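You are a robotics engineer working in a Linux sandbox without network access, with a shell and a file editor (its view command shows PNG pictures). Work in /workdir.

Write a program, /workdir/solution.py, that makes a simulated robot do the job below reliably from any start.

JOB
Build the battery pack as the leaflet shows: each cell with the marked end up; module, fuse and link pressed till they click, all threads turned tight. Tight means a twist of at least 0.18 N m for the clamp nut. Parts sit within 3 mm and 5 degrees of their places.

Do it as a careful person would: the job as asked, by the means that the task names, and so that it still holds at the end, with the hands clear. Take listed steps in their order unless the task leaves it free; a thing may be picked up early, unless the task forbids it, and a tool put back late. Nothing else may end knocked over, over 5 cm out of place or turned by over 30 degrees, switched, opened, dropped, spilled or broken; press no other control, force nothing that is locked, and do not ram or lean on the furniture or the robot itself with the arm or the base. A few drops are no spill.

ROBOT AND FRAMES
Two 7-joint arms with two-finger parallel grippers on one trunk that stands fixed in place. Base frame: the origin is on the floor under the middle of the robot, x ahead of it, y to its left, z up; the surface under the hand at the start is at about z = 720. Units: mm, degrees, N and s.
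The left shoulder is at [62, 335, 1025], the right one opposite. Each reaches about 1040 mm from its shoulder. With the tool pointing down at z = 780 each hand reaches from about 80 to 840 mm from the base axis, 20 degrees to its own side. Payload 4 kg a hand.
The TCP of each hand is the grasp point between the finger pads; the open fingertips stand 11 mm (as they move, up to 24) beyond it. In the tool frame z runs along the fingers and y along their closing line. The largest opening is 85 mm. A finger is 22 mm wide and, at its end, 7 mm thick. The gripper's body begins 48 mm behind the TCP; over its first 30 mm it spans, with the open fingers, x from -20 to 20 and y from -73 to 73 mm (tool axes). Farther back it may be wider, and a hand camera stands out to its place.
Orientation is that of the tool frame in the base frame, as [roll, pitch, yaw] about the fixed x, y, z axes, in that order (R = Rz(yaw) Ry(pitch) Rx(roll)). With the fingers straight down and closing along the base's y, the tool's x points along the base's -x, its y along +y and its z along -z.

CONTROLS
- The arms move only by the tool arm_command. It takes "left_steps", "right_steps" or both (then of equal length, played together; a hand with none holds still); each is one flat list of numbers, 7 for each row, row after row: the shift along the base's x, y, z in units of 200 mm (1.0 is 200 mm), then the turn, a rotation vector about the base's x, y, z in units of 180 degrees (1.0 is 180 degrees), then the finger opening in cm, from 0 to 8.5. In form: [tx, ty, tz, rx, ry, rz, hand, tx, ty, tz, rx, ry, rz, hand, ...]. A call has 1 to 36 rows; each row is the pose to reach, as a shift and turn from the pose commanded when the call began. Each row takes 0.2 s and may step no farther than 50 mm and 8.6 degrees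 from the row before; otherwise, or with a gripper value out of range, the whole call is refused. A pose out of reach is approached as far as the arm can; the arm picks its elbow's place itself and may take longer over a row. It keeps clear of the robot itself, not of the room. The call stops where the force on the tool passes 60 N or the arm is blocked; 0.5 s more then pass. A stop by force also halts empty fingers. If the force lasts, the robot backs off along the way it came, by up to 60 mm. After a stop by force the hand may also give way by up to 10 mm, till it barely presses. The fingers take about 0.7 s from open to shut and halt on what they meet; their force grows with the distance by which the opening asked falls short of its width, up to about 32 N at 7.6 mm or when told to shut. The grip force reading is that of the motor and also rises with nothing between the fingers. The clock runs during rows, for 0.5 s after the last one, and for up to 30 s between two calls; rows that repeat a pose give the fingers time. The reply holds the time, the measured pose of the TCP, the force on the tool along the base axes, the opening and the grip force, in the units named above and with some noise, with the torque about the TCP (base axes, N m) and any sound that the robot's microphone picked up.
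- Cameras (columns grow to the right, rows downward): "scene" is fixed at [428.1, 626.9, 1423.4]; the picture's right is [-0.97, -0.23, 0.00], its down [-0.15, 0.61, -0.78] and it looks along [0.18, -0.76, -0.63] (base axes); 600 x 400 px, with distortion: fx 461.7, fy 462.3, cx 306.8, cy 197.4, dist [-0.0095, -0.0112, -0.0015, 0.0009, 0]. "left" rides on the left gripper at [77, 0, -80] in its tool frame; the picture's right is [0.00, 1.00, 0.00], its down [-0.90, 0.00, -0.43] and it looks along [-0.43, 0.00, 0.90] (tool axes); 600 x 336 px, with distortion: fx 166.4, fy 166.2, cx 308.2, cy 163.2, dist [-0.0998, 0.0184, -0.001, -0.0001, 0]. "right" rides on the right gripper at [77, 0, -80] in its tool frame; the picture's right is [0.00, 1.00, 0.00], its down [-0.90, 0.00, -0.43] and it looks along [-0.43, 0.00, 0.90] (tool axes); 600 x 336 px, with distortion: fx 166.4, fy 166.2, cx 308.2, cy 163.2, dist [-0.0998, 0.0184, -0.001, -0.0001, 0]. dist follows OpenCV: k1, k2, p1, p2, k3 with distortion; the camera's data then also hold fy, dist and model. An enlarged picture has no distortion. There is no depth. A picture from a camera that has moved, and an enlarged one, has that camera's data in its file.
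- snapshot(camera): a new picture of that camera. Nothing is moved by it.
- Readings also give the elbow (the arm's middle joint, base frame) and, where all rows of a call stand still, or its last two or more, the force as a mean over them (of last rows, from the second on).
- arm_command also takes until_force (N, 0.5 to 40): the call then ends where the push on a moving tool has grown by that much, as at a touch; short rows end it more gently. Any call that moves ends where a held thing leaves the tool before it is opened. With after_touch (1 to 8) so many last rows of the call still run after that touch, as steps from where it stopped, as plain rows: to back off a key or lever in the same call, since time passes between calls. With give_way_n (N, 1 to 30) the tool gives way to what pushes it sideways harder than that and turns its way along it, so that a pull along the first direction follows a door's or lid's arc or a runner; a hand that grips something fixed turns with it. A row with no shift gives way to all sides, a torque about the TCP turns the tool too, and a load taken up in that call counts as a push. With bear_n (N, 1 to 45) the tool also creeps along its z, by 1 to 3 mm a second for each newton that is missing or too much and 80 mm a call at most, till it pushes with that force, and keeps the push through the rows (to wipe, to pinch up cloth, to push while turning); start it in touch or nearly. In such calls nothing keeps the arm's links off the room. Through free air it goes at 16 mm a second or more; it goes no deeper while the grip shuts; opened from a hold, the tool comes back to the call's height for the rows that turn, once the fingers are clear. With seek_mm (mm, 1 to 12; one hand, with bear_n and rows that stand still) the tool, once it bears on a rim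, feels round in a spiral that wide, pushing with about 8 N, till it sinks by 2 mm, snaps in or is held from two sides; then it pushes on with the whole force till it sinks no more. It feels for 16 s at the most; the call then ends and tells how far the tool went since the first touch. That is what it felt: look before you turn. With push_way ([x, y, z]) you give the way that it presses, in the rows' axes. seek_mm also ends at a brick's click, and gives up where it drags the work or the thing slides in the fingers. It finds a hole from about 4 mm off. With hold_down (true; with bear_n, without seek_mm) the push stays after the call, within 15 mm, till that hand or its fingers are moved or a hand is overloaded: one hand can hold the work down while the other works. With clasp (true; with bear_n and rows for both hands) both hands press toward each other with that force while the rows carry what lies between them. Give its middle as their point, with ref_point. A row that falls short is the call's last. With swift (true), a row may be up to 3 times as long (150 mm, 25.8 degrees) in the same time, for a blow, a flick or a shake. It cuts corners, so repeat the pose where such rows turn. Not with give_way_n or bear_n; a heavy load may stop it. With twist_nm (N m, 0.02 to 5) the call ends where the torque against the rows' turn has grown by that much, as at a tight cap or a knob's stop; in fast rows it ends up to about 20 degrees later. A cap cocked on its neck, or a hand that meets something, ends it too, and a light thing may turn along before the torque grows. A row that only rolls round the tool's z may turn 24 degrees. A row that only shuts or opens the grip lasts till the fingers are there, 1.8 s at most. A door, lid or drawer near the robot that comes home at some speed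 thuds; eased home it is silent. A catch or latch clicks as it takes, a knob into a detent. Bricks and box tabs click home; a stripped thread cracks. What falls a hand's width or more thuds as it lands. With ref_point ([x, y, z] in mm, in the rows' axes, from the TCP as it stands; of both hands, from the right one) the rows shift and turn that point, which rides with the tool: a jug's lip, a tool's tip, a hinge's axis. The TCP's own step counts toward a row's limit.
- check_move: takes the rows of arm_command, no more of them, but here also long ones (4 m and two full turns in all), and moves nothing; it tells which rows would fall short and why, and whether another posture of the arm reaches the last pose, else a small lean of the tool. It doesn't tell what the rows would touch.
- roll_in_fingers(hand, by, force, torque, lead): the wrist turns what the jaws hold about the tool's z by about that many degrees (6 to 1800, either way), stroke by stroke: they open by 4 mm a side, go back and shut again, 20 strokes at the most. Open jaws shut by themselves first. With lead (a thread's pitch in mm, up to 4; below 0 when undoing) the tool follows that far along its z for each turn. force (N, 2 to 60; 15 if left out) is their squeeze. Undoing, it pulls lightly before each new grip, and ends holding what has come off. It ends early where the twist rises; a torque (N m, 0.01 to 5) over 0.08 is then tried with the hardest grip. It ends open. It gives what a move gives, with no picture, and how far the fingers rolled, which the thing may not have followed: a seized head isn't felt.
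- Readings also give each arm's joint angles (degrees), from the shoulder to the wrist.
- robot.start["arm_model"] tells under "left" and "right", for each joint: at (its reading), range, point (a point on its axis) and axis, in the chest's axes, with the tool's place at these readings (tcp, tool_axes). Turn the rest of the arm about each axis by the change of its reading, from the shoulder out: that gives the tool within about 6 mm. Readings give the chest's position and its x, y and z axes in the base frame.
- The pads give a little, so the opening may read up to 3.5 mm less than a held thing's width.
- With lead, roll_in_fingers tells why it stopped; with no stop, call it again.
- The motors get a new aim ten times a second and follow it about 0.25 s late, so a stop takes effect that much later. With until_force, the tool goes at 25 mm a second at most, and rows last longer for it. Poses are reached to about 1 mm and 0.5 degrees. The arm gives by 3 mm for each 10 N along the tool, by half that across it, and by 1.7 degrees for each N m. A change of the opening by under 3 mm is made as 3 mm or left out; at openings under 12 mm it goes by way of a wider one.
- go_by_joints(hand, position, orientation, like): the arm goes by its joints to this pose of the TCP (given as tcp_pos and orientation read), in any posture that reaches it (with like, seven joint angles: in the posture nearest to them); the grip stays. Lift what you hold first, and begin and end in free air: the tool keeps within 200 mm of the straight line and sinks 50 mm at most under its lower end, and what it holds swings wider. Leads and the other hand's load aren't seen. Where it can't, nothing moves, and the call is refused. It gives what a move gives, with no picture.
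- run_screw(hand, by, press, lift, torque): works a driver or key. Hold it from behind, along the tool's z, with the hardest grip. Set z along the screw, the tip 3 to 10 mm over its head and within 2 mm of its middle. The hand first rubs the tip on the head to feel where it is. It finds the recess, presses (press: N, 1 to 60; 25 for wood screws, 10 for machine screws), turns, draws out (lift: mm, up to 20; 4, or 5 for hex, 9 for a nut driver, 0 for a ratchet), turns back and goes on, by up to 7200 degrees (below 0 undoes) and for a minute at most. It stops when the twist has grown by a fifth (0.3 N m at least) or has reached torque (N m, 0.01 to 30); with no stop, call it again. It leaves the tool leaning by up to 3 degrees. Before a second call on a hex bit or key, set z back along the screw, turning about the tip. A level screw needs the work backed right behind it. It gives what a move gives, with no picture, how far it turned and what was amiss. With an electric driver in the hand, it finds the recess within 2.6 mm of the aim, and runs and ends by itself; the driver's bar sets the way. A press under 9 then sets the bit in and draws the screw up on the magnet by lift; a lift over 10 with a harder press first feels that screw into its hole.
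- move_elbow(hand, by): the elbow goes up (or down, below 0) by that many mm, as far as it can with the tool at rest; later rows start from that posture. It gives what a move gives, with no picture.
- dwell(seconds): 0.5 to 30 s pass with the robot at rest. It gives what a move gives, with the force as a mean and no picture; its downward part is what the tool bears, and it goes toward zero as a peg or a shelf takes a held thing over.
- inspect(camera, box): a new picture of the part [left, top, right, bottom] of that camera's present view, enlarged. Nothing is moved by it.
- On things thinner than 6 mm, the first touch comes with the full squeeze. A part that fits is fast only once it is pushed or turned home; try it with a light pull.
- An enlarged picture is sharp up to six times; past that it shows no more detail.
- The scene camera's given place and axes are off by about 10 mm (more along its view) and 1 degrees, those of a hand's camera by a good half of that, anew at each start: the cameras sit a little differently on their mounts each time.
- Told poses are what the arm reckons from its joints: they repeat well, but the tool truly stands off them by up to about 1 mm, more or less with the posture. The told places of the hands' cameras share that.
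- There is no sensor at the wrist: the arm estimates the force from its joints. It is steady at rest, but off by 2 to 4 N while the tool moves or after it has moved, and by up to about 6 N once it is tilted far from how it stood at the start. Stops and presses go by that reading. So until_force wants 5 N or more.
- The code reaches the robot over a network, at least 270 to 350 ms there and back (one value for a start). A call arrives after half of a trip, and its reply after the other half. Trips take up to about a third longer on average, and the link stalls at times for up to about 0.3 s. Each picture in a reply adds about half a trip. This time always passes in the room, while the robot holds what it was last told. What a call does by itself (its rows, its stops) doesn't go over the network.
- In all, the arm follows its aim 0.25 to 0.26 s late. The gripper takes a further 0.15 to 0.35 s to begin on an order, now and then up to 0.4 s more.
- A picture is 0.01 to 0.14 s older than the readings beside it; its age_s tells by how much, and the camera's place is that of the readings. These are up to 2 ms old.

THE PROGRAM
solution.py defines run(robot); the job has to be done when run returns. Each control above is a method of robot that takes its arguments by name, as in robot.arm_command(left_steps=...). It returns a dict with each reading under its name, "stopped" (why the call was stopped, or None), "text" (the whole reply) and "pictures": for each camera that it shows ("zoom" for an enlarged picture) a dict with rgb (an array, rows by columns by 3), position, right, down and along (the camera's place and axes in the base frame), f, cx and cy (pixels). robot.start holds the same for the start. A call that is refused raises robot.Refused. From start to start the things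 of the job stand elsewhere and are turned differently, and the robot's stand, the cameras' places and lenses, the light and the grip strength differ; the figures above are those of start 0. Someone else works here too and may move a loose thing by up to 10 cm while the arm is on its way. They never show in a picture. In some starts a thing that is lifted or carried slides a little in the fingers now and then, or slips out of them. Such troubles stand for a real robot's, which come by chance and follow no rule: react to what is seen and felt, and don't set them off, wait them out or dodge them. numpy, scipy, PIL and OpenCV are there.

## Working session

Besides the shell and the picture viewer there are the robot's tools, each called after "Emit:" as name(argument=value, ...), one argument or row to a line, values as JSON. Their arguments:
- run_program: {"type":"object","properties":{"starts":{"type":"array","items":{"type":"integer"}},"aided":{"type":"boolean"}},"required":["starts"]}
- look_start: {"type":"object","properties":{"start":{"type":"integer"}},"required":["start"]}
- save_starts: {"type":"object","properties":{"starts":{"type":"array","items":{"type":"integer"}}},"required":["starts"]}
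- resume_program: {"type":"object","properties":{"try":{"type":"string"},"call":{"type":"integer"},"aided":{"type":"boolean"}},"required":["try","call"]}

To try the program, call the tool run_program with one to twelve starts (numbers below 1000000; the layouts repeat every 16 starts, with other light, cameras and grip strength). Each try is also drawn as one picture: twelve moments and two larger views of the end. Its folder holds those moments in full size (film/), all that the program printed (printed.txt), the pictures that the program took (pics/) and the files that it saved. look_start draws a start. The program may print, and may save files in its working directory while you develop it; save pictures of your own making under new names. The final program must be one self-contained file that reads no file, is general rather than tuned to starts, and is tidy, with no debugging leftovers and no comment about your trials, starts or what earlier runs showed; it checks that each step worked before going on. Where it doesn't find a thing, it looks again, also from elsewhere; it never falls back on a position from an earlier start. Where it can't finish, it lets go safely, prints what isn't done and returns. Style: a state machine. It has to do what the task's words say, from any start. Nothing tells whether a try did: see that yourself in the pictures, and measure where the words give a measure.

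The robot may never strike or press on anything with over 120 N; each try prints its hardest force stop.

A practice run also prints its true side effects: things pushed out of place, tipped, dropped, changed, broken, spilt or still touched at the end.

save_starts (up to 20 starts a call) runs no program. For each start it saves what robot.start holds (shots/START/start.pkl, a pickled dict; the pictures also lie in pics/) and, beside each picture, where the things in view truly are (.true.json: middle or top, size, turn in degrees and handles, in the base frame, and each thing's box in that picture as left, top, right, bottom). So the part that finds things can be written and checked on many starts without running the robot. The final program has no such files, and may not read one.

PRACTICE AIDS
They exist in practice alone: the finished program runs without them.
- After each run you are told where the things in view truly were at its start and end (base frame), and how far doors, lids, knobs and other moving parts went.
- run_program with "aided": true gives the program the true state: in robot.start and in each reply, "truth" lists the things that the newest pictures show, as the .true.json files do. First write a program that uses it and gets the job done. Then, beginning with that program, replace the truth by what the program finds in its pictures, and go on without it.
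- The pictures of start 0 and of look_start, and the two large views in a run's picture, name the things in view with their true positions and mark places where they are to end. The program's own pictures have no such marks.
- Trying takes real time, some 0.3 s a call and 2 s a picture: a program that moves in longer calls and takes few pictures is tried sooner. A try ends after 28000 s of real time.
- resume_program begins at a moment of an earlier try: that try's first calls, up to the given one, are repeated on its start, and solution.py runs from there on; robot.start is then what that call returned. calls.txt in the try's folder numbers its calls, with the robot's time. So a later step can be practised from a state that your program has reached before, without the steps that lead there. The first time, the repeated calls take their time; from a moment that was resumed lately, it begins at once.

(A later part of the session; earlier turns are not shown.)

```bash
cd /workdir; cat src/e_plan.py src/f_world.py
```

```text
# ---------------------------------------------------------------- where the parts go and how they can be held

PUSH_FITS = (MODULE, FUSE, LINK)


@dataclass(eq=False)
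class Seat:
    name: str
    kind: Kind
    pose: np.ndarray        # in the cradle's frame
    rim: float              # the part first meets the pack this far above its seat
    mouth: float            # and has found its way in below this height
    side: int = 0           # of the hand that has to fill it, if it matters
    filled: bool = False
    fast: bool = False      # whether its part has been pressed home or turned tight
    run_down: float = 0.0   # how far its nut has been screwed on
    felt_home: int = 0      # how often a press found it at its depth but brought no click

    @property
    def done(self):
        return self.filled and (self.fast or self.kind in (CELL, CLAMP, STRIP))


def leaflet():
    """The seats in the leaflet's order; those of the nuts are where their threads begin."""
    cells = [Seat(f"cell {8 - slot} ({'plus' if slot % 2 else 'minus'} up)", CELL,
                  frame(ROW_X, SLOT_Y[slot], 32.3, pitch=0 if slot % 2 else 180), 24, 18)
             for slot in (7, 5, 3, 1, 6, 4, 2, 0)]
    return cells + [Seat("clamp", CLAMP, frame(ROW_X, 0, 68.2), 13.3, 3),
                    Seat("contact strip", STRIP, frame(ROW_X, 0, 70.3), 10.3, 3),
                    Seat("right nut", NUT, frame(ROW_X, POSTS[0], 85.7), 3.2, 2.3, side=-1),
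                    Seat("left nut", NUT, frame(ROW_X, POSTS[1], 85.7), 3.2, 2.3, side=1),
                    Seat("guard module", MODULE, frame(-25, 60, 9.5), 7.2, 6.1),
                    Seat("fuse", FUSE, frame(-25, -12, 22), 11.2, 8),
                    Seat("link", LINK, frame(-25, -75, 22.2), 10, 6)]


@dataclass(eq=False)
class Grip:
    tool: np.ndarray        # in the part's frame
    width: float
    cost: float
    lean: float


def grips(width, lowest, depth, yaws, leans, cost=0.0, side=np.eye(4)):
    """Grips from above whose pads reach down to the lowest point and overlap the part by the depth."""
    pad = grid(spaced(-11, 11, 1), [0], tip_length(width) - spaced(0, 37, 1))
    found = []
    for yaw, lean in itertools.product(yaws, leans):
        points = apply(pointing((0, 0, 0), yaw, lean), pad)
        floor = points[:, 2].min()
        middle = points[points[:, 2] < floor + depth].mean(axis=0)
        tool = pointing(np.subtract(lowest, [middle[0], middle[1], floor]), yaw, lean)
        found.append(Grip(side @ tool, width, cost + (lean / 60) ** 2, lean))
    return found


SPOT = Kind("spot to press on", [], period=0)
LEANS = (0, -15, 15, -30, 30, -45, 45)
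LYING = frame(pitch=-90)
GRIPS = {
    CELL: [grip for end in (frame(), frame(pitch=180)) for grip in (
        grips(18.4, (0, 0, 8.5), 24, [0], LEANS, side=end) + grips(18.4, (0, 0, 16.5), 16, [0], LEANS, 0.8, end)
        + grips(18.4, (19, 0, -6.5), 16, [0, 180], (0, -25, 25), 2, end @ LYING))]
    + [grip for y in (0, -6, 6) for grip in grips(65, (0, y, -6.5), 16, [90, 270], (0, -20, 20), 3 + abs(y) / 12, LYING)],
    CLAMP: [grip for y in (0, -25, 25, -50, 50, -75, 75) for grip in grips(26.5, (0, y, -10.5), 10.5, [90], LEANS, (y / 55) ** 2)],
    STRIP: grips(15, (0, 0, 2), 10, [0], LEANS) + grips(20, (0, 0, 2), 10, [90], LEANS, 0.3),
    NUT: grips(25, (0, 0, -6), 11, [0], LEANS),
    MODULE: [grip for x in (0, -4, 4, -8, 8) for grip in grips(24, (x, -6, 2.5), 6.5, [0, 180], LEANS, (x / 4.5) ** 2)]
    + grips(17, (0, -6, 2.5), 6.5, [90, 270], LEANS, 0.3) + grips(46, (0, 0, -6.5), 6.5, [0, 180], LEANS, 3),
    FUSE: grips(29, (1.5, 0, -2.6), 7, [0, 180], (0, -20, 20, -35, 35, -45, 45, -55, 55, -62, 62), side=LYING),
    LINK: grips(22, (1.5, 0, -4), 10, [0, 180], (0, -20, 20, -35, 35, -45, 45, -55, 55, -62, 62), side=LYING),
    CRADLE: grips(36, (-25, -12, 2.5), 10, [0], (0, 15, 30, 45)),
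    SPOT: grips(0, (0, 0, 0), 1, [0], (0, -15, 15, -30, 30)),
}

TOO_COSTLY = 7.0
PICK_STROKE, RELEASE_STROKE = 9.0, 6.0
HOVER = 60.0
SIGHT = np.array([-0.6, 0.0, 0.8])      # from a hand's camera to what it holds, in the tool frame


@dataclass
class Hold:
    """A hand holding a part that stands at a pose."""
    hand: Hand
    grip: Grip
    pose: np.ndarray
    cost: float

    @property
    def tool(self):
        return self.pose @ self.grip.tool


@dataclass
class Move:
    """A part's way from where it lies to a seat, or else to a free spot on the mat."""
    part: Part
    pick: Hold
    place: Hold
    cost: float
    seat: Seat = None
    within: np.ndarray = None   # the part's pose in that seat, in the cradle's frame
    meeting: tuple = None       # the holds of the giving and the taking hand in a handover
    dragged: bool = False       # whether shut fingertips draw the part over the mat
    retreat: bool = False       # whether it only empties the hand after a setback


def cheapest(options):
    return min((option for option in options if option), key=lambda option: option.cost, default=None)


class Planner:
    """Chooses hands and grips for one kind of part among the given obstacles."""

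    def __init__(self, hands, kind, obstacles):
        self.hands, self.kind, self.obstacles = hands, kind, obstacles

    def crowding(self, tool, width, stroke):
        """A penalty for the little room that the gripper has here and on its way down."""
        boxes = gripper_boxes(width + stroke, stroke)
        corners = apply(tool, box_corners(boxes))
        if corners[:, 2].min() < TABLE + 1:
            return np.inf
        near = self.obstacles[np.all((self.obstacles > corners.min(axis=0) - 6) & (self.obstacles < corners.max(axis=0) + 6), axis=1)]
        near, room = apply(inv(tool), near), 6.0
        for lift in (0, 12, 28, 55):
            points = near - lift * tool[2, :3]
            room = min(room, box_distance(boxes, points[np.all(np.abs(points - (25, 0, -140)) < (85, 82, 175), axis=1)]))
            if room < 0.8:
                return np.inf
        return excess(-room, -6, 3.3)

    def hold(self, hand, grip, poses, stroke, lift=HOVER):
        """The easiest of these poses at which the hand can have the part in this grip, or None."""
        tools = poses @ grip.tool
        upward = tools.copy()
        upward[:, 2, 3] += lift
        costs = (np.maximum(hand.strain(tools), hand.strain(upward)) + hand.misgivings(tools)
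                 + excess(angle(tools[:, :3, 2], -UP), 58, 4) + (tools[:, 2, 1] / 0.45) ** 2)
        best = Hold(hand, grip, None, TOO_COSTLY)
        for which in np.argsort(costs):
            if costs[which] < best.cost - 0.05:
                cost = costs[which] + self.crowding(tools[which], grip.width, stroke)
                best = min(best, Hold(hand, grip, poses[which], cost), key=lambda hold: hold.cost)
        return best if best.pose is not None else None

    def holds(self, pose, stroke, like=None, lift=HOVER):
        """The ways to hold the part at a pose, the easiest first; like limits them to some hands and grips."""
        pairs = [(hold.hand, hold.grip) for hold in like] if like is not None else itertools.product(self.hands, GRIPS[self.kind])
        found = [self.hold(hand, grip, pose @ self.kind.spins, stroke, lift) for hand, grip in pairs]
        return sorted(filter(None, found), key=lambda hold: hold.cost + hold.grip.cost)

    def places(self, pose, side, like=None):
        """The ways to hold the part in its seat; a nut has to be turned by the upright tool of its side.

        A slide along the camera's line of sight does not show, so over a socket that line had best be upright.
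        """
        if self.kind is NUT:
            holds = self.holds(pose, PICK_STROKE, like, lift=14)
            return [hold for hold in holds if hold.grip.lean == 0 and hold.hand.side == side]
        holds = self.holds(pose, RELEASE_STROKE, like)
        for hold in holds if self.kind in PUSH_FITS else []:
            hold.cost += 1.2 * norm(hold.tool[:2, :3] @ SIGHT) ** 4
        return sorted(holds, key=lambda hold: hold.cost + hold.grip.cost)

    @staticmethod
    def direct(part, picks, places):
        return cheapest(Move(part, pick, place, pick.cost + place.cost + pick.grip.cost) for pick in picks for place in places
                        if pick.hand is place.hand and pick.grip is place.grip)

    def handed_over(self, part, picks, places):
        """One hand picks a cell up and the other takes it by the free end."""
        pairs = [Move(part, pick, place, 3 + pick.cost + pick.grip.cost + place.cost + place.grip.cost)
                 for pick in picks for place in places
                 if pick.hand is not place.hand and pick.grip.tool[2, 3] * place.grip.tool[2, 3] < -1]
        for move in sorted(pairs, key=lambda move: move.cost)[:12]:
            move.meeting = meet(move.pick, move.place)
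            if move.meeting:
                return move
        return None

    def free_poses(self, bench, pitch, height, most=10):
        """Poses on the mat with room all round, within easy reach."""
        spots = bench.area(15, -25, -70, -25, -25)
        poses = [frame(*spot, TABLE + height, pitch=pitch, yaw=yaw) for spot in spots for yaw in (0, -25, 25)[:1 + 2 * self.kind.long]]
        spine = grid([0], spaced(-112, 112, 8) if self.kind.long else [0], [0])
        tree = cKDTree(np.vstack([self.obstacles, bench.covered])[:, :2])
        room = np.array([tree.query(apply(pose, spine)[:, :2])[0].min() for pose in poses])
        inside = np.array([np.all(np.abs(apply(inv(bench.pose) @ pose, spine)[:, :2]) < bench.half - 10) for pose in poses])
        merit = np.minimum(room, 55) - 0.05 * np.array([norm(pose[:2, 3] - (560, 0)) for pose in poses])
        chosen = []
        for which in np.argsort(-merit):
            if inside[which] and room[which] > 24 and all(norm(poses[which][:2, 3] - other[:2, 3]) > 50 for other in chosen):
                chosen.append(poses[which])
        yaws = [0] if self.kind.long or not (self.kind.period or pitch % 180) else range(0, 360, 30)
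        return [stepped(pose, [0, 0, 0, 0, 0, yaw]) for pose in chosen[:most] for yaw in yaws]

    def staged(self, part, picks, stages, places=None):
        """Puts the part down at that stage from which it gets to its seat most easily."""
        moves = []
        for stage in stages:
            onward = self.direct(part, self.holds(stage, PICK_STROKE, places[:6]), places) if places else None
            move = (onward or not places) and self.direct(part, picks, self.holds(stage, PICK_STROKE, picks[:6]))
            if move:
                move.cost += 2 + (onward.cost if onward else 0)
                moves.append(move)
        return cheapest(moves)


def meet(pick, place):
    """Where in the air two hands can both hold a cell, or None."""
    giver_above = np.sign(pick.grip.tool[2, 3]) * pick.hand.side
    found = []
    for x, tilt, yaw in itertools.product((540, 580), (-30, -15, 0, 15, 30), (-20, 0, 20)):
        poses = frame(x, 0, 930, roll=tilt - 90 * giver_above, yaw=yaw) @ CELL.spins
        pair = []
        for hold in (pick, place):
            tools = poses @ hold.grip.tool
            lowest = (tools @ np.c_[box_corners(gripper_boxes(30)), np.ones(128)].T)[:, 2].min(axis=1)
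            costs = hold.hand.strain(tools) + excess(-lowest, -860, 10) + excess(tools[:, 2, 2], -0.3, 0.4)
            pair.append(Hold(hold.hand, hold.grip, poses[np.argmin(costs)], costs.min()))
        found.append(pair)
    boxes, skin = gripper_boxes(20 + PICK_STROKE, PICK_STROKE), gripper_points(20 + PICK_STROKE)
    for giver, taker in sorted(found, key=lambda pair: pair[0].cost + pair[1].cost):
        if giver.cost + taker.cost < 3 and box_distance(boxes, apply(inv(giver.tool) @ taker.tool, skin)) > 6:
            return giver, taker
    return None


# ---------------------------------------------------------------- what is known, and what to move next

SURE = 0.85     # a part found with this score is no ghost


class World:
    def __init__(self, hands):
        self.hands, self.seats, self.loose = hands, leaflet(), []
        self.bench = self.cradle = None
        self.ghosts = []        # parts that were not there on a closer look

    def pose_of(self, seat):
        return shifted(self.cradle.pose @ seat.pose, -UP * seat.run_down)

    def nut_of(self, hand):
        return next(seat for seat in self.seats if seat.side == hand.side)

    def built(self):
        return [self.cradle] + [Part(seat.kind, self.pose_of(seat)) for seat in self.seats if seat.filled]

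    def obstacles(self, *without):
        parts = [part for part in self.built() + self.loose if part not in without]
        return np.vstack([self.bench.boards, self.bench.wood] + [part.points for part in parts])

    def take_stock(self, views, thorough):
        """Finds the fixed things and as many loose parts of each kind as there are empty seats.

        A thorough search also covers the table round the mat and all the ways in which a fallen part may lie.
        """
        self.bench, self.loose, found = Bench(views, self.cradle), [], {}
        wanted = Counter(seat.kind for seat in self.seats if not seat.filled)
        for kind, count in wanted.items():
            rests = [(height, kind.turns(pitch)) for pitch, height in kind.rests]
            area = self.bench.search_area(kind, thorough)
            found[kind] = self.ranked(find_loose(kind, views, area, rests, self.built(), count + 4))
        sure = [part for kind in wanted for score, part in found[kind][:wanted[kind]] if score > SURE]
        for kind, count in wanted.items():
            if thorough and sum(part.kind is kind for part in sure) < count:
                area = self.bench.search_area(kind, thorough)
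                found[kind] = self.ranked(found[kind] + find_loose(kind, views, area, kind.falls, self.built() + sure, count + 3))
            self.loose += [part for _, part in found[kind][:count]]
        self.bench.make_room(self.loose)

    def ranked(self, found):
        """Scores and parts that lie well apart, the likeliest first; a part is less likely where a ghost was."""
        kept = []
        for score, part in sorted(((score - 0.4 * self.doubts(part), part) for score, part in found), key=lambda pair: -pair[0]):
            if all(norm(part.pose[:3, 3] - other.pose[:3, 3]) > 17 for _, other in kept):
                kept.append((score, part))
        return kept

    def doubts(self, part):
        return sum(ghost.kind is part.kind and norm(ghost.pose[:2, 3] - part.pose[:2, 3]) < 12 for ghost in self.ghosts)

    def lying_on(self, part):
        """The loose parts that would be lifted with this one."""
        def over(other):
            points = apply(inv(part.pose), other.points)
            return sum(np.sum(solid.depth(points - drop * part.pose[2, :3]) > 1.5) for drop in range(4, 30, 4)
                       for solid in part.kind.solids[:2])

        return [other for other in self.loose if other is not part and other.pose[2, 3] > part.pose[2, 3] - 3 and over(other) > 3]

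    def spin_for(self, move, held):
        """The pose in its seat to which the part is brought most easily as it sits in the fingers, or None."""
        hold = replace(move.place, grip=replace(move.place.grip, tool=inv(held)))
        planner = Planner(self.hands, move.part.kind, self.obstacles(move.part))
        holds = planner.places(self.cradle.pose @ move.within, hold.hand.side, [hold])
        return inv(self.cradle.pose) @ holds[0].pose if holds else None

    def move_aside(self, part, keep_free=NO_POINTS, picks=None):
        """A move that takes a part to a free spot, clear of the given points; or None."""
        planner = Planner(self.hands, part.kind, self.obstacles(part))
        picks = picks or planner.holds(part.pose, PICK_STROKE)
        spots = Planner(self.hands, part.kind, np.vstack([planner.obstacles, keep_free]))
        moves = (planner.staged(part, picks, spots.free_poses(self.bench, *rest)) for rest in part.kind.stages(part.pose))
        return next(filter(None, moves), None)

    def next_move(self, seat):
        """The move that fills the seat or, if there is none, one that leads to it."""
        goal, kind = self.pose_of(seat), seat.kind
        parts = [part for part in self.lying_on(Part(kind, goal)) or self.loose if part.kind is kind]
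        places = Planner(self.hands, kind, self.obstacles(*parts[:len(parts) == 1])).places(goal, seat.side)
        if not parts or not places:
            return self.clearing_move(Part(kind, goal))
        free = [part for part in parts if not self.lying_on(part)]
        planners = {part: Planner(self.hands, kind, self.obstacles(part)) for part in free}
        picks = {part: planners[part].holds(part.pose, PICK_STROKE) for part in free}
        free = sorted((part for part in free if picks[part]), key=lambda part: picks[part][0].cost)
        move = cheapest(Planner.direct(part, picks[part], places) for part in free)
        if kind is CELL and not move and all(part.pose[:3, 2] @ goal[:3, 2] < 0.5 for part in free):
            move = cheapest(planners[part].handed_over(part, picks[part], places) for part in free)
        if move:
            move.seat, move.within = seat, inv(self.cradle.pose) @ move.place.pose
        if not move or move.cost > 6 and not move.meeting:
            for part in [part for part in free if part.pose[:3, 2] @ goal[:3, 2] > -0.5][:1]:
                stages = planners[part].free_poses(self.bench, *kind.stages(goal)[0])
                move = cheapest([move, planners[part].staged(part, picks[part], stages, places)])
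        moves = itertools.chain((self.move_aside(part, part.points) for part in free),
                                map(self.clearing_move, parts), map(self.drag_move, parts))
        return move or next(filter(None, moves), None)

    def post_strain(self, cradle):
        """How hard it is for upright hands to reach both posts of a cradle at this pose."""
        return max(hand.strain(cradle @ shifted(self.nut_of(hand).pose, UP * 14) @ NUT.spins @ GRIPS[NUT][0].tool).min()
                   for hand in self.hands)

    def posts_too_far(self):
        return self.post_strain(self.cradle.pose) > 1

    def cradle_move(self):
        """A move that brings both posts under an upright hand, or clears its way; None if they are."""
        def gap(points, pose):
            return box_distance(np.array([[(-43, -120, -PLATE), (47, 120, 200)]]), apply(inv(pose), points))

        if not self.posts_too_far():
            return None
        now, strain = self.cradle.pose, self.post_strain
        options, least = [], min(8, gap(self.bench.wood, now) - 0.5)
        for shift in grid(spaced(-110, 0, 10), spaced(-60, 60, 10), [0]):
            way = [shifted(now, shift * share) for share in (0.3, 0.6, 1)]
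            if strain(way[-1]) < strain(now) - 0.3 and min(gap(self.bench.wood, pose) for pose in way) > least:
                blockers = [part for part in self.loose if min(gap(part.points, pose) for pose in way) < 8
                            or gap(part.points, way[-1]) < min(32, gap(part.points, now))]
                options.append((2 * strain(way[-1]) + norm(shift) / 50 + 0.7 * len(blockers), way, blockers))
        fixed = set()
        for _, way, blockers in sorted(options, key=lambda option: option[0]):
            if fixed.intersection(blockers):
                continue
            if blockers:
                move = self.move_aside(blockers[0], np.vstack([apply(pose, CRADLE.points) for pose in way]))
                fixed.add(blockers[0])
            else:
                around = np.vstack([self.obstacles(self.cradle), apply(now, CRADLE.solids[-3].corners)])
                planner = Planner(self.hands, CRADLE, around)
                move = planner.direct(self.cradle, planner.holds(now, PICK_STROKE),
                                      Planner(self.hands, CRADLE, self.bench.wood).holds(way[-1], PICK_STROKE))
            if move:
                return move
        return None

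    def fingertip_hold(self, hands, spot):
        """How one of these hands can set its shut fingertips on this point."""
        obstacles = self.obstacles()
        holds = Planner(hands, SPOT, obstacles[obstacles[:, 2] > spot[2] + 2]).holds(frame(*spot), 0)
        if not holds:
            raise Setback("no way was found to press there")
        return holds[0]

    def clearing_move(self, part):
        """A move that takes away what lies on or next to this part, or None."""
        tree = cKDTree(part.points[:, :2])
        gaps = {other: tree.query(other.points[:, :2])[0].min() for other in self.loose if other is not part}
        others = self.lying_on(part) or sorted((other for other in gaps if gaps[other] < 35), key=gaps.get)
        moves = (self.move_aside(other, np.vstack([part.points, other.points])) for other in others)
        return next(filter(None, moves), None)

    def drag_move(self, part):
        """A move that draws a part, under the shut fingertips, toward more room and easier reach; or None."""
        obstacles, top = self.obstacles(part), part.top
        tree = cKDTree(obstacles[obstacles[:, 2] > part.points[:, 2].min() + 2, :2])

        def merit(shift):
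            first, last = (tree.query((part.points + share * shift)[:, :2])[0].min() for share in (0.3, 1))
            return 3 * min(first, 4) + min(last, 30) - 0.3 * norm((top + shift)[:2] - self.bench.pose[:2, 3] + (40, 0))

        shift = max((frame(yaw=yaw)[:3, 0] * 35 for yaw in range(0, 360, 15)), key=merit)
        planner = Planner(self.hands, SPOT, obstacles[obstacles[:, 2] > top[2] - 2])
        move = planner.direct(part, planner.holds(frame(*top), 0), planner.holds(frame(*top + shift), 0))
        return move and replace(move, dragged=True)
```

```bash
cd /workdir; cat src/c_vision.py src/c_zbench.py
```

```text
# ---------------------------------------------------------------- finding things in pictures

def likeness(kind, views, turn, places, most=400):
    """How well the part, so turned, fits the views at each of these places: about 1 at best."""
    points, normals, codes = kind.spots
    points, normals, halo, halo_normals = (apply(turn, each) for each in (points, normals, *kind.halo))
    chosen = sample(np.flatnonzero((points[:, 2] > kind.buried) & (normals[:, 2] > -0.9)), most)
    points, normals, codes = points[chosen], normals[chosen], codes[chosen]
    halo, halo_normals = sample(halo, most // 2), sample(halo_normals, most // 2)
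    groups = 1.0 * (codes[:, None] == np.unique(codes))
    credit, seen = np.zeros((2, len(places), groups.shape[1]))
    spill, around = np.zeros((2, len(places)))
    for view in views:
        shown = view.shows(places, margin=np.ptp(points, axis=0).max() / 2)
        toward = unit(view.pose[:3, 3] - places[shown])
        colours = view.colour_at(view.project(places[shown, None] + points))
        weights = np.maximum(toward @ normals.T - 0.15, 0) * (colours != HIDDEN)
        credit[shown] += (weights * ((colours == codes) - 0.5 * (colours == COLOUR_CODE["mat"]))) @ groups
        seen[shown] += weights @ groups
        colours = view.colour_at(view.project(places[shown, None] + halo))
        weights = (np.abs(toward @ halo_normals.T) < 0.5) & (colours != HIDDEN)
        spill[shown] += (weights & (colours == COLOUR_CODE[kind.colour])).sum(axis=1)
        around[shown] += weights.sum(axis=1)
    shares = np.sqrt(seen)
    return dot(shares, credit / (seen + 0.5)) / (shares.sum(axis=1) + 0.1) - 0.8 * spill / (around + 1)


def likeness_at(kind, views, pose):
    return likeness(kind, views, shifted(pose, -pose[:3, 3]), pose[None, :3, 3])[0]


def coloured_places(colour, views, places, margin):
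    """Those places near which the colour shows in a fair share of the views."""
    votes, voters = np.zeros((2, len(places)))
    offsets = grid([-margin, 0, margin], [-margin, 0, margin], [0])
    for view in views:
        shown = np.flatnonzero(view.shows(places))
        colours = view.colour_at(view.project(places[shown, None] + offsets))
        votes[shown] += (colours == COLOUR_CODE[colour]).any(axis=1)
        voters[shown] += (colours != HIDDEN).all(axis=1)
    return places[votes > 0.45 * voters]


def search(kind, views, area, rests, most=1, floors=0.0):
    """The likeliest poses, well apart, with their likeness.

    A rest is a height over the table with the turns to try there. The floors tell how high each place is filled.
    """
    found = []
    for height, turns in rests:
        places = np.c_[area, np.full(len(area), TABLE + height)][np.full(len(area), height) > floors]
        places = coloured_places(kind.colour, views, places, 0.42 * kind.size[0])
        rough = sample(places, 20000 // len(turns))
        if len(places):
            scores = np.array([likeness(kind, views, turn, rough, 50) for turn in turns])
            leads = np.argsort(-scores, axis=None)[:15 + 6 * most]
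            for which in np.unique(leads // len(rough)):
                near = cKDTree(rough[leads[leads // len(rough) == which] % len(rough)]).query(places)[0] < 14
                found += [(score, shifted(turns[which], place))
                          for score, place in zip(likeness(kind, views, turns[which], places[near]), places[near])]
    best = []
    for score, pose in sorted(found, key=lambda entry: -entry[0]):
        if len(best) < most and all(norm(pose[:2, 3] - other[:2, 3]) > 17 for _, other in best):
            best.append((score, pose))
    return best


def outline_points(kind, solid, pose, view):
    """Points where a vivid colour ends on the outline of one solid of a part.

    Returns the points, the directions out of that colour in the picture, and the colour's codes.
    """
    pixels = view.project(apply(pose, solid.corners))
    starts = cv2.convexHull(pixels.astype(np.float32), returnPoints=False).ravel()
    ends = np.roll(starts, -1)
    sides = pixels[ends] - pixels[starts]
    lengths = np.r_[0, np.cumsum(norm(solid.corners[ends] - solid.corners[starts], axis=1))]
    along = spaced(0.4, lengths[-1] - 0.4, max(lengths[-1] / 160, 1.2))
    side = np.searchsorted(lengths, along) - 1
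    share = ((along - lengths[side]) / np.diff(lengths)[side])[:, None]
    points = solid.corners[starts[side]] * (1 - share) + solid.corners[ends[side]] * share
    outward = unit(sides[side, ::-1] * [1, -1])
    outward *= np.sign(dot(outward, pixels[starts[side]] - pixels.mean(axis=0)))[:, None]
    camera = inv(pose) @ view.pose
    eye, aside = camera[:3, 3], 0.4 * outward @ camera[:3, :2].T
    inner, outer = kind.colours_along(eye, np.vstack([points - aside, points + aside]) - eye).reshape(2, -1)
    within = points - 3 * aside
    mirrored = solid.grazed(eye, within - eye) & (view.colour_at(view.project(apply(pose, within))) != inner)
    keep = (inner == COLOUR_CODE[solid.colour]) & (outer != inner) & ~mirrored
    if COLOUR_CODE[solid.colour] not in VIVID:
        inner, outward, keep = outer, -outward, keep & np.isin(outer, VIVID)
    return apply(pose, points[keep]), outward[keep], inner[keep]


def outlines(kind, views, pose):
    """Each view that has any of the part's outline, with the points, directions and colours of that."""
    found = []
    for view in views:
        pieces = [outline_points(kind, solid, pose, view) for solid in kind.solids if solid.colour]
        found.append((view, *map(np.concatenate, zip(*pieces))))
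    return [outline for outline in found if len(outline[1])]


def find_edges(view, points, outward, codes, reach):
    """Where its colour ends, within reach of each outline point.

    Returns the points that could be seen, the normals of the planes from the camera through their
    edges, and which of them had an edge.
    """
    scale = view.f / norm(points.mean(axis=0) - view.pose[:3, 3])
    band = int(np.clip(round(scale), 2, 5))
    offsets = np.arange(-int(reach * scale) - 2 * band, int(reach * scale) + 2 * band + 1)
    centres = view.project(points)
    colours = view.colour_at(centres[:, None] + offsets[:, None] * outward[:, None])
    sums = [np.cumsum(mask, axis=1) for mask in (colours == codes[:, None], colours == HIDDEN)]
    inner, middle, outer = sums[0][:, :-2 * band], sums[0][:, band:-band], sums[0][:, 2 * band:]
    fall = (2 * middle - inner - outer) / band * (sums[1][:, 2 * band:] == sums[1][:, :-2 * band])
    cuts = offsets[band:-band] + 0.5
    best = np.argmax(fall - 0.3 * np.abs(cuts) / cuts[-1], axis=1)
    edges = centres + cuts[best, None] * outward
    profile = view.rgb_at(edges[:, None] + np.linspace(-2.5, 2.5, 11)[:, None] * outward[:, None])
    contrast = profile[:, :1] - profile[:, -1:]
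    inside = np.clip(dot(profile - profile[:, -1:], contrast) / (dot(contrast, contrast) + 1), 0, 1)
    edges += (inside.sum(axis=1) / 2 - 2.75)[:, None] * outward
    planes = unit(np.c_[outward, -dot(outward, edges - view.centre) / view.f] @ view.pose[:3, :3].T)
    found = fall.max(axis=1) > 0.7
    seen = found | (view.colour_at(centres) != HIDDEN)
    return points[seen], planes[seen], found[seen]


def snap_outline(kind, views, guess, spread):
    """Of many poses spread round the guess, the one with most of its outline near an edge of its colour."""
    pose, best = guess, np.zeros(6)
    for narrowing, band in ((1.0, 1.3), (0.35, 0.9), (0.12, 0.6)):
        tries = np.vstack([best, best + narrowing * np.random.default_rng(0).normal(size=(1200, 6))])
        steps, found = (tries - best) @ spread, outlines(kind, views, pose)
        every = 1 + sum(len(outline[1]) for outline in found) // 300
        hits = [np.zeros((len(steps), 1))]
        for view, *outline in found:
            points, outward, codes = (each[::every] for each in outline)
            pixels = view.project(points + steps[:, None, :3] + np.cross(np.radians(steps[:, None, 3:]), points - pose[:3, 3]))
            across = outward * max(band * view.f / norm(pose[:3, 3] - view.pose[:3, 3]), 1.5)
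            inner, outer = view.colour_at(pixels - across), view.colour_at(pixels + across)
            hits.append((inner == codes) & (outer != codes) & (outer != HIDDEN))
        winner = np.argmax(np.hstack(hits).mean(axis=1) - 0.012 * dot(tries, tries))
        pose, best = stepped(pose, steps[winner]), tries[winner]
    return pose


def fit_outline(kind, views, guess, play, axes=np.eye(3), reach=2.0):
    """Moves the part till its outlines lie on the edges in the views.

    play tells how far the guess may be off, along and about the given axes. Returns the pose and the
    share of the visible outline that lies on an edge.
    """
    spread = np.kron(np.eye(2), axes.T) * np.array(play, float)[:, None]
    pose, prior, share = snap_outline(kind, views, guess, spread), inv(spread).T, 0.0
    for reach in np.maximum(reach * np.array([1, 1, 0.6, 0.35, 0.2]), 1.2):
        rows = [np.zeros((0, 8))]
        for view, *outline in outlines(kind, views, pose):
            points, planes, found = find_edges(view, *outline, reach)
            levers = np.radians(np.cross(points - pose[:3, 3], planes))
            rows.append(np.c_[planes, levers, dot(planes, view.pose[:3, 3] - points), found])
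        rows = np.vstack(rows)
        slopes, gaps = rows[rows[:, 7] > 0, :6], rows[rows[:, 7] > 0, 6]
        if len(gaps) < 8:
            return pose, 0.0
        step, moved = np.zeros(6), step_between(guess, pose)
        for width in reach * np.array([0.8, 0.4, 0.25]):
            weights = np.sqrt(160 * len(views) / max(len(gaps), 60) / (1 + ((gaps - slopes @ step) / width) ** 2))
            step = np.linalg.lstsq(np.vstack([slopes * weights[:, None], prior]),
                                   np.r_[gaps * weights, -prior @ moved], rcond=None)[0]
        pose, share = stepped(pose, step), np.sum(np.abs(gaps - slopes @ step) < 0.8) / len(rows)
    return pose, share


def stands_at(kind, views, pose):
    """Whether the views show the part at this pose, not leaning."""
    lean = 0.1 if kind.long else 2
    found, share = fit_outline(kind, views, pose, [1.5, 1.5, 1, lean, lean, 1.5])
    step = step_between(pose, found)
    return share > (0.62 if len(views) == 1 else 0.45) and norm(step[:2]) < 4.5 and norm(step[3:5]) < 7


def overhang(view, pose):
    """How far the clamp lies along its length from this pose, to judge by its end that is far from the camera."""
    way, lengths = pose[:3, 1] * np.sign(dot(pose[:3, 1], view.pose[:3, 2])), spaced(0, 200, 4)
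    points = pose[:3, 3] + grid([-8, 0, 8], lengths) @ [pose[:3, 0], way]
    orange = (view.colour_at(view.project(points)) == COLOUR_CODE["orange"]).reshape(3, -1).any(axis=0)
    return way * (lengths[orange][-1] - CLAMP.size[1] / 2 if orange.any() else 0)


def pin_contrast(kind, views, pose):
    """How clearly a part's pins stand out from what lies beside them: 0 to 1."""
    contrasts = [np.zeros(1)]
    for view, pin in itertools.product(views, kind.solids[1:] if kind.pins else []):
        aside = np.ptp(pin.outline[:, 1]) / 2 + 1.8
        points = grid([0], pin.outline[:, 1].mean() + [-aside, 0, aside], spaced(pin.bottom + 2.5, pin.top - 2, 1))
        eye = apply(inv(pose), view.pose[:3, 3])
        hidden = kind.solids[0].entry(eye, points - eye) < 1
        pixels = view.project(apply(pose, points))
        seen = ~(hidden | (view.colour_at(pixels) == HIDDEN)).reshape(3, -1).any(axis=0)
        left, middle, right = view.rgb_at(pixels.reshape(3, -1, 2))
        contrasts.append(np.sqrt(np.maximum(dot(middle - left, middle - right), 0))[seen])
    return min(np.concatenate(contrasts).mean() / 60, 1)


def fit_part(kind, views, guess, play, reach=2.0):
    """Fits a lying part and finds which way round it lies. Returns its pose, likeness and share of outline."""
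    pose, share = fit_outline(kind, views, guess, play, reach=reach)
    if len(kind.lookalikes) > 1:
        pose = max((pose @ turn for turn in kind.lookalikes),
                   key=lambda pose: likeness_at(kind, views, pose) + pin_contrast(kind, views, pose))
    return pose, likeness_at(kind, views, pose), share


# ---------------------------------------------------------------- the cradle's label

LABEL_HEIGHT = TABLE + PLATE
LABEL_CORNERS = grid([-14, 14], [-104, 104], [0, 22])
MARKS = [(slot % 2 == 1, pose) for slot, y in enumerate(SLOT_Y)
         for pose in (frame(0, y, 0), frame(8.1, y, 13.8, pitch=-90))]
MARK_CORNERS = np.vstack([apply(pose, grid([-6, 6], [-12, 12], [0])) for _, pose in MARKS])
ROW_BOX = np.array([[(8.5, -116, 0), (36, 116, 70)]])
FINGERTIPS = np.array([(11, 46.7, 8.6), (11, -46.7, 8.6)])
ROUND_FINGERTIPS = grid([11], [-68, 68], [-28, 28])
FINE = 0.25     # spacing of the samples in which marks are looked for


def readable_marks(camera, tool, screens):
    """How much of the label shows from this tool pose in the cradle's frame: 0 to 8.

    A screen is a frame that rides on the tool, with the boxes in it that block the view.
    """
    eye = tool @ camera.on_tool
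    local = apply(inv(eye), MARK_CORNERS)
    clear = np.all(np.abs(local[:, :2]) < (1.2, 0.85) * local[:, 2:], axis=1)
    for pose, boxes in [(np.eye(4), ROW_BOX)] + [(tool @ pose, boxes) for pose, boxes in screens]:
        clear &= ~crosses(boxes, apply(inv(pose), eye[:3, 3]), apply(inv(pose), MARK_CORNERS))
    facing = [angle(eye[:3, 3] - pose[:3, 3], pose[:3, 2]) < 60 for _, pose in MARKS]
    return (clear.reshape(-1, 4).all(axis=1) & facing).reshape(-1, 2).any(axis=1).sum()


def summit(profile):
    """Where a profile peaks, in samples from its middle; NaN if it does so at one of its ends."""
    at = np.argmax(profile)
    if not 0 < at < len(profile) - 1:
        return np.nan
    low, top, high = profile[at - 1:at + 2]
    return at - (len(profile) - 1) / 2 + (low - high) / (2 * (low - 2 * top + high) - 1e-9)


def flat_patch(length, width):
    """Points that cover a rectangle, as rows and columns."""
    x, y = np.meshgrid(spaced(-length / 2, length / 2, FINE), spaced(-width / 2, width / 2, FINE), indexing="ij")
    return np.stack([x, y, 0 * x], -1)


def read_marks(view, cradle):
    """The middles of the label's plus and minus marks: in the cradle's frame and in the picture."""
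    patch, mark_patch = flat_patch(27, 36), flat_patch(14, 23)
    u, v = np.abs(mark_patch[..., 0]), np.abs(mark_patch[..., 1])
    minus = (v < 4) & (u < 1) | (v > 10.7) | (u > 6.2)
    found = []
    for plus, mark in MARKS:
        pose = cradle @ mark
        sight, covered = view.pose[:3, 3] - pose[:3, 3], view.colour_at(view.project(apply(pose, mark_patch[::8, ::8])))
        if angle(sight, pose[:3, 2]) > 68 or np.any(covered == HIDDEN):
            continue
        shape = (minus | plus & (v < 1) & (u < 4.3)).astype(np.float32)
        shape = cv2.GaussianBlur(shape, (0, 0), 0.8 * norm(sight) / view.f / FINE)
        match = cv2.matchTemplate(view.rgb_at(view.project(apply(pose, patch))).min(axis=2), shape, cv2.TM_CCOEFF_NORMED)
        shift = FINE * np.array([summit(match.max(axis=1)), summit(match.max(axis=0)), 0])
        if match.max() > 0.6 and np.isfinite(shift).all():
            found.append(np.r_[mark[:3, 3], view.project(apply(pose, shift))])
    return np.reshape(found, (-1, 5))


def read_fingertips(views):
    """The tips of the light stripes on the open pads: in the tool frame and in the first of the views."""
    def colours(tip, patch):
        return np.array([view.rgb_at(view.project(apply(view.tool @ frame(*tip, pitch=-90), patch))) for view in views])

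    stripe, asides, changes = (np.abs(flat_patch(1, 9)[:1, :, 1]) < 3.1).astype(np.float32), [], []
    for tip in FINGERTIPS:
        flanks = np.minimum(colours(tip, flat_patch(12, 21) - (17, 0, 0)).min(axis=3).mean(axis=(0, 1)), 110)
        asides.append(FINE * summit(cv2.matchTemplate(flanks[None], stripe, cv2.TM_CCOEFF_NORMED)[0]))
        ends = colours(tip, flat_patch(17, 3) + (0, np.nan_to_num(asides[-1]), 0)).mean(axis=2)
        changes.append(norm(ends[:, 3:] - ends[:, :-3], axis=2).max(axis=0))
    first = np.argmax(np.max(changes, axis=0) > 0.4 * np.max(changes))
    near = np.abs(np.arange(len(changes[0])) - first - 2) < 7
    steps = np.array([(0, aside, FINE * summit(change * near)) for aside, change in zip(asides, changes)])
    if not np.isfinite(steps).all():
        raise Setback("the fingertips could not be made out")
    return np.c_[FINGERTIPS, views[0].project(apply(views[0].tool, FINGERTIPS + steps))]


def sight_label(view, near):
    """Looks for the label round this pose. Returns the cradle's rough pose and the marks, or None."""
    area = near[:2, 3] + grid(spaced(-21, 21, 3), spaced(-21, 21, 3))
    turns = [frame(yaw=heading(near) + turn) for turn in spaced(-6, 6, 2)]
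    found = [pose for score, pose in search(CRADLE, [view], area, [(near[2, 3] - TABLE, turns)]) if score > 0.35]
    found += [snap_outline(CRADLE, [view], pose, np.diag([3, 4, 0, 0, 0, 1.5])) for pose in found]
    marks, pose = max(((read_marks(view, pose), pose) for pose in [near] + found), key=lambda pair: len(pair[0]))
    if len(marks) < 3:
        return None
    pose = fit_label(view, marks, pose, rise=10)
    marks = read_marks(view, pose)
    return (pose, marks) if len(marks) >= 4 and np.ptp(marks[:, 1]) > 70 else None


def unmistakable(sighting):
    """Whether so much of the label was read that it cannot have been taken for itself two slots further on."""
    return bool(sighting) and np.ptp(sighting[1][:, 1]) > 130


def misses(view, pose, marks):
    """How far the marks of a thing at this pose lie from where they were read, in units of their accuracy."""
    points = apply(pose, marks[:, :3])
    scale = norm(view.pose[:3, 3] - points, axis=1)[:, None] / view.f
    return ((view.project(points) - marks[:, 3:]) * scale).ravel() / 0.08


def fit_label(view, marks, guess, rise=0.7):
    """The cradle's pose from the marks in one view; rise tells how far the guess may be off in height."""
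    def residuals(x):
        return np.r_[misses(view, frame(*x[:3], yaw=x[3]), marks), (x[2] - guess[2, 3]) / rise]

    x = least_squares(residuals, np.r_[guess[:3, 3], heading(guess)], loss="soft_l1").x
    return frame(*x[:3], yaw=x[3])


def fit_camera(camera, sightings, guess, tip_views=()):
    """Finds the camera's place on its tool, and the tool's on its arm. Returns the cradle's pose.

    It takes views of the label, in each of which the arm is a little off, and of the fingertips.
    """
    tips = read_fingertips(tip_views) if tip_views else None
    spread = np.repeat([1.5, 8, 0.5] + [0.5, 0.1] * len(sightings), 3)

    def residuals(x):
        pose, steps = frame(*x[:3], yaw=x[3]), x[7:].reshape(-1, 6)
        camera.offset, camera.correction = frame(*x[4:7]), stepped(np.eye(4), steps[0])
        seen = [misses(view, stepped(pose, step), marks) for (view, marks), step in zip(sightings, steps[1:])]
        seen += [misses(view, view.tool, tips) for view in tip_views[:1]]
        return np.r_[np.concatenate(seen), (x[2] - LABEL_HEIGHT) / 0.7, x[4:] / spread]

    start = np.r_[guess[:2, 3], LABEL_HEIGHT, heading(guess), 0, 0, 0, step_between(np.eye(4), camera.correction)]
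    x = least_squares(residuals, np.r_[start, np.zeros(6 * len(sightings))], loss="soft_l1").x
    left = np.abs(residuals(x))
    if np.median(left) > 2 or left[-len(spread):].max() > 6:
        raise Setback("the views of the label do not agree")
    return frame(*x[:3], yaw=x[3])


# ---------------------------------------------------------------- the bench and what lies on it

@dataclass(eq=False)
class Part:
    kind: Kind
    pose: np.ndarray

    @property
    def points(self):
        return apply(self.pose, self.kind.points)

    @property
    def plain_to_see(self):
        """Whether the wide views place it well enough, as they do a standing cell."""
        return self.kind is CELL and rest_near(CELL, self.pose) is not None

    @property
    def top(self):
        """The middle of its highest part."""
        corners = apply(self.pose, self.kind.corners)
        highest = corners[corners[:, 2] > corners[:, 2].max() - 1]
        return (highest.min(axis=0) + highest.max(axis=0)) / 2 + UP * np.ptp(highest[:, 2]) / 2


def count_colours(views, points, *groups):
    """For each group of colours, in how many views each point shows one of them."""
    colours = np.array([np.where(view.shows(points), view.colour_at(view.project(points)), HIDDEN) for view in views])
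    return [np.isin(colours, [COLOUR_CODE[name] for name in group]).sum(axis=0) for group in groups]


class Bench:
    """The blue mat, the boards that stand behind it, and the wooden things on and beside it."""

    def __init__(self, views, cradle):
        xs, ys = spaced(380, 920, 4), spaced(-760, 680, 4)
        floor = grid(xs, ys, [TABLE])
        blue, other = count_colours(views, floor, ["mat"], ["pale", "green"])
        mask = cv2.morphologyEx((blue > other).reshape(len(xs), -1).astype(np.uint8), cv2.MORPH_OPEN, np.ones((3, 3)))
        _, patches, sizes, _ = cv2.connectedComponentsWithStats(mask)
        self.mat = floor[(sizes[patches.ravel(), cv2.CC_STAT_AREA] > 250) & (mask.ravel() > 0)]
        if len(self.mat) < 1500:
            raise Setback("the mat was not seen")
        middle, sides, turn = cv2.minAreaRect(self.mat[:, :2].astype(np.float32))
        self.pose = frame(*middle, TABLE, yaw=(turn + 45) % 90 - 45)
        self.half = np.sort(sides) / 2 + 2
        boards = grid([self.half[0] + 18], spaced(-700, 700, 8), spaced(0, 280, 8))
        boards[:, 0] += np.minimum(0.3 * boards[:, 2], 32)
        self.boards, self.wood = apply(self.pose, boards), self.wooden_things(views, cradle)
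        self.covered = NO_POINTS      # points under which something may lie unseen

    def area(self, gap, front, back, left, right):
        """Points all over the mat and these margins round it."""
        across, along = self.half
        points = grid(spaced(-across - front, across + back, gap), spaced(-along - right, along + left, gap), [0])
        return apply(self.pose, points)[:, :2]

    def search_area(self, kind, wide):
        """Where to look for a kind of part; the next mat to the right is as green as cells and strip."""
        beside = 110 * wide
        right = 0 if kind.colour == "green" else 130 + beside
        return self.area(5 if kind.long else 3, 15 + 25 * wide, (-25 if kind.long else 5) + 30 * wide, 15 + beside, right)

    def wooden_things(self, views, cradle):
        """Fills the room that looks wooden from all sides; only beside the mat is any of it tall."""
        columns, layers = self.area(2.5, 20, 10, 20, 170), []
        columns = columns[cKDTree(cradle.points[:, :2]).query(columns)[0] > 4]
        beside = apply(inv(self.pose), np.c_[columns, np.zeros(len(columns))])[:, 1] < -self.half[1] - 10
        for height in (4, 12.5, 19, 24.5, 42, 56, 70, 85, 100):
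            points = np.c_[columns, np.full(len(columns), TABLE + height)]
            wood, blue, other = count_colours(views, points, ["wood"], ["mat"],
                                              ["green", "pale", "red", "yellow", "orange"])
            solid = (wood > 1 + 4 * blue + np.where(beside, 3, 0.7) * other) & (beside | (height < 35))
            solid[solid] = cKDTree(columns[solid]).query_ball_point(columns[solid], 6, return_length=True) > 5
            columns, beside = columns[solid], beside[solid]
            layers.append(points[solid])
        return np.vstack(layers)

    def make_room(self, parts):
        """The shaded sides of a link look wooden, and a strip hides what it lies on."""
        for part in parts:
            if part.kind is LINK:
                self.wood = self.wood[cKDTree(part.points).query(self.wood)[0] > 4.5]
            if part.kind is STRIP:
                self.covered = part.points

    def carve(self, view):
        """Drops the supposed wood through which a close view sees something blue."""
        self.wood = self.wood[count_colours([view], self.wood, ["mat", "blue"])[0] == 0]


def level_play(kind, pose, shift, turn):
    """Play along the table and about the vertical, unless such a turn would not show."""
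    return [shift, shift, 0.1, 0.05, 0.05, turn if kind.period or abs(pose[2, 2]) < 0.98 else 0.05]


def rest_near(kind, pose):
    """The pose set exactly into one of the part's usual rests, or None if it does not lie nearly so."""
    for pitch, height in kind.rests:
        yaw = heading(pose @ frame(yaw=90)) - 90
        rest = frame(*pose[:2, 3], TABLE + height, pitch=pitch, yaw=yaw)
        tilt = angle(pose[:3, 2], rest[:3, 2]) if not kind.period else norm(step_between(pose, rest)[3:])
        if abs(pose[2, 3] - rest[2, 3]) < 3 and tilt < (5 if pitch % 90 else 10):
            return rest
    return None


def resting_play(kind, pose):
    """How far a lying part may be from where the search has it; only some parts are found leaning."""
    if rest_near(kind, pose) is None:
        return [6, 6, 4, 10, 10, 10]
    return [6, 6, 3, 8, 8, 8] if any(pitch % 90 for pitch, _ in kind.rests) else level_play(kind, pose, 6, 8)


def settled(kind, pose):
    rest = None if kind.long else rest_near(kind, pose)
    return pose if rest is None else rest


def skyline(parts, area, radius=6.0):
    """How high over the table the parts reach near each place of the area."""
    points, heights = np.vstack([part.points for part in parts]), np.zeros(len(area))
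    for level in range(4, 100, 4):
        distances = cKDTree(points[points[:, 2] > TABLE + level, :2]).query(area, distance_upper_bound=radius)[0]
        heights[distances < radius] = level + 4
    return heights


def find_loose(kind, views, area, rests, known, most):
    """The likeliest parts of a kind that lie in one of these rests and clear of the known ones, with scores."""
    found = []
    for _, guess in search(kind, views, area, rests, most, skyline(known, area)):
        pose, score, share = fit_part(kind, views, guess, resting_play(kind, guess), reach=12 if kind.long else 5)
        oddness = abs(pose[2, 2] ** 2 - np.cos(np.radians(kind.rests[0][0])) ** 2)
        if score > 0.28 and share > 0.1 and pose[2, 3] > TABLE + skyline(known, pose[None, :2, 3], 3)[0] - 2:
            found.append((score + share - 0.2 * oddness, Part(kind, pose)))
    return found
```

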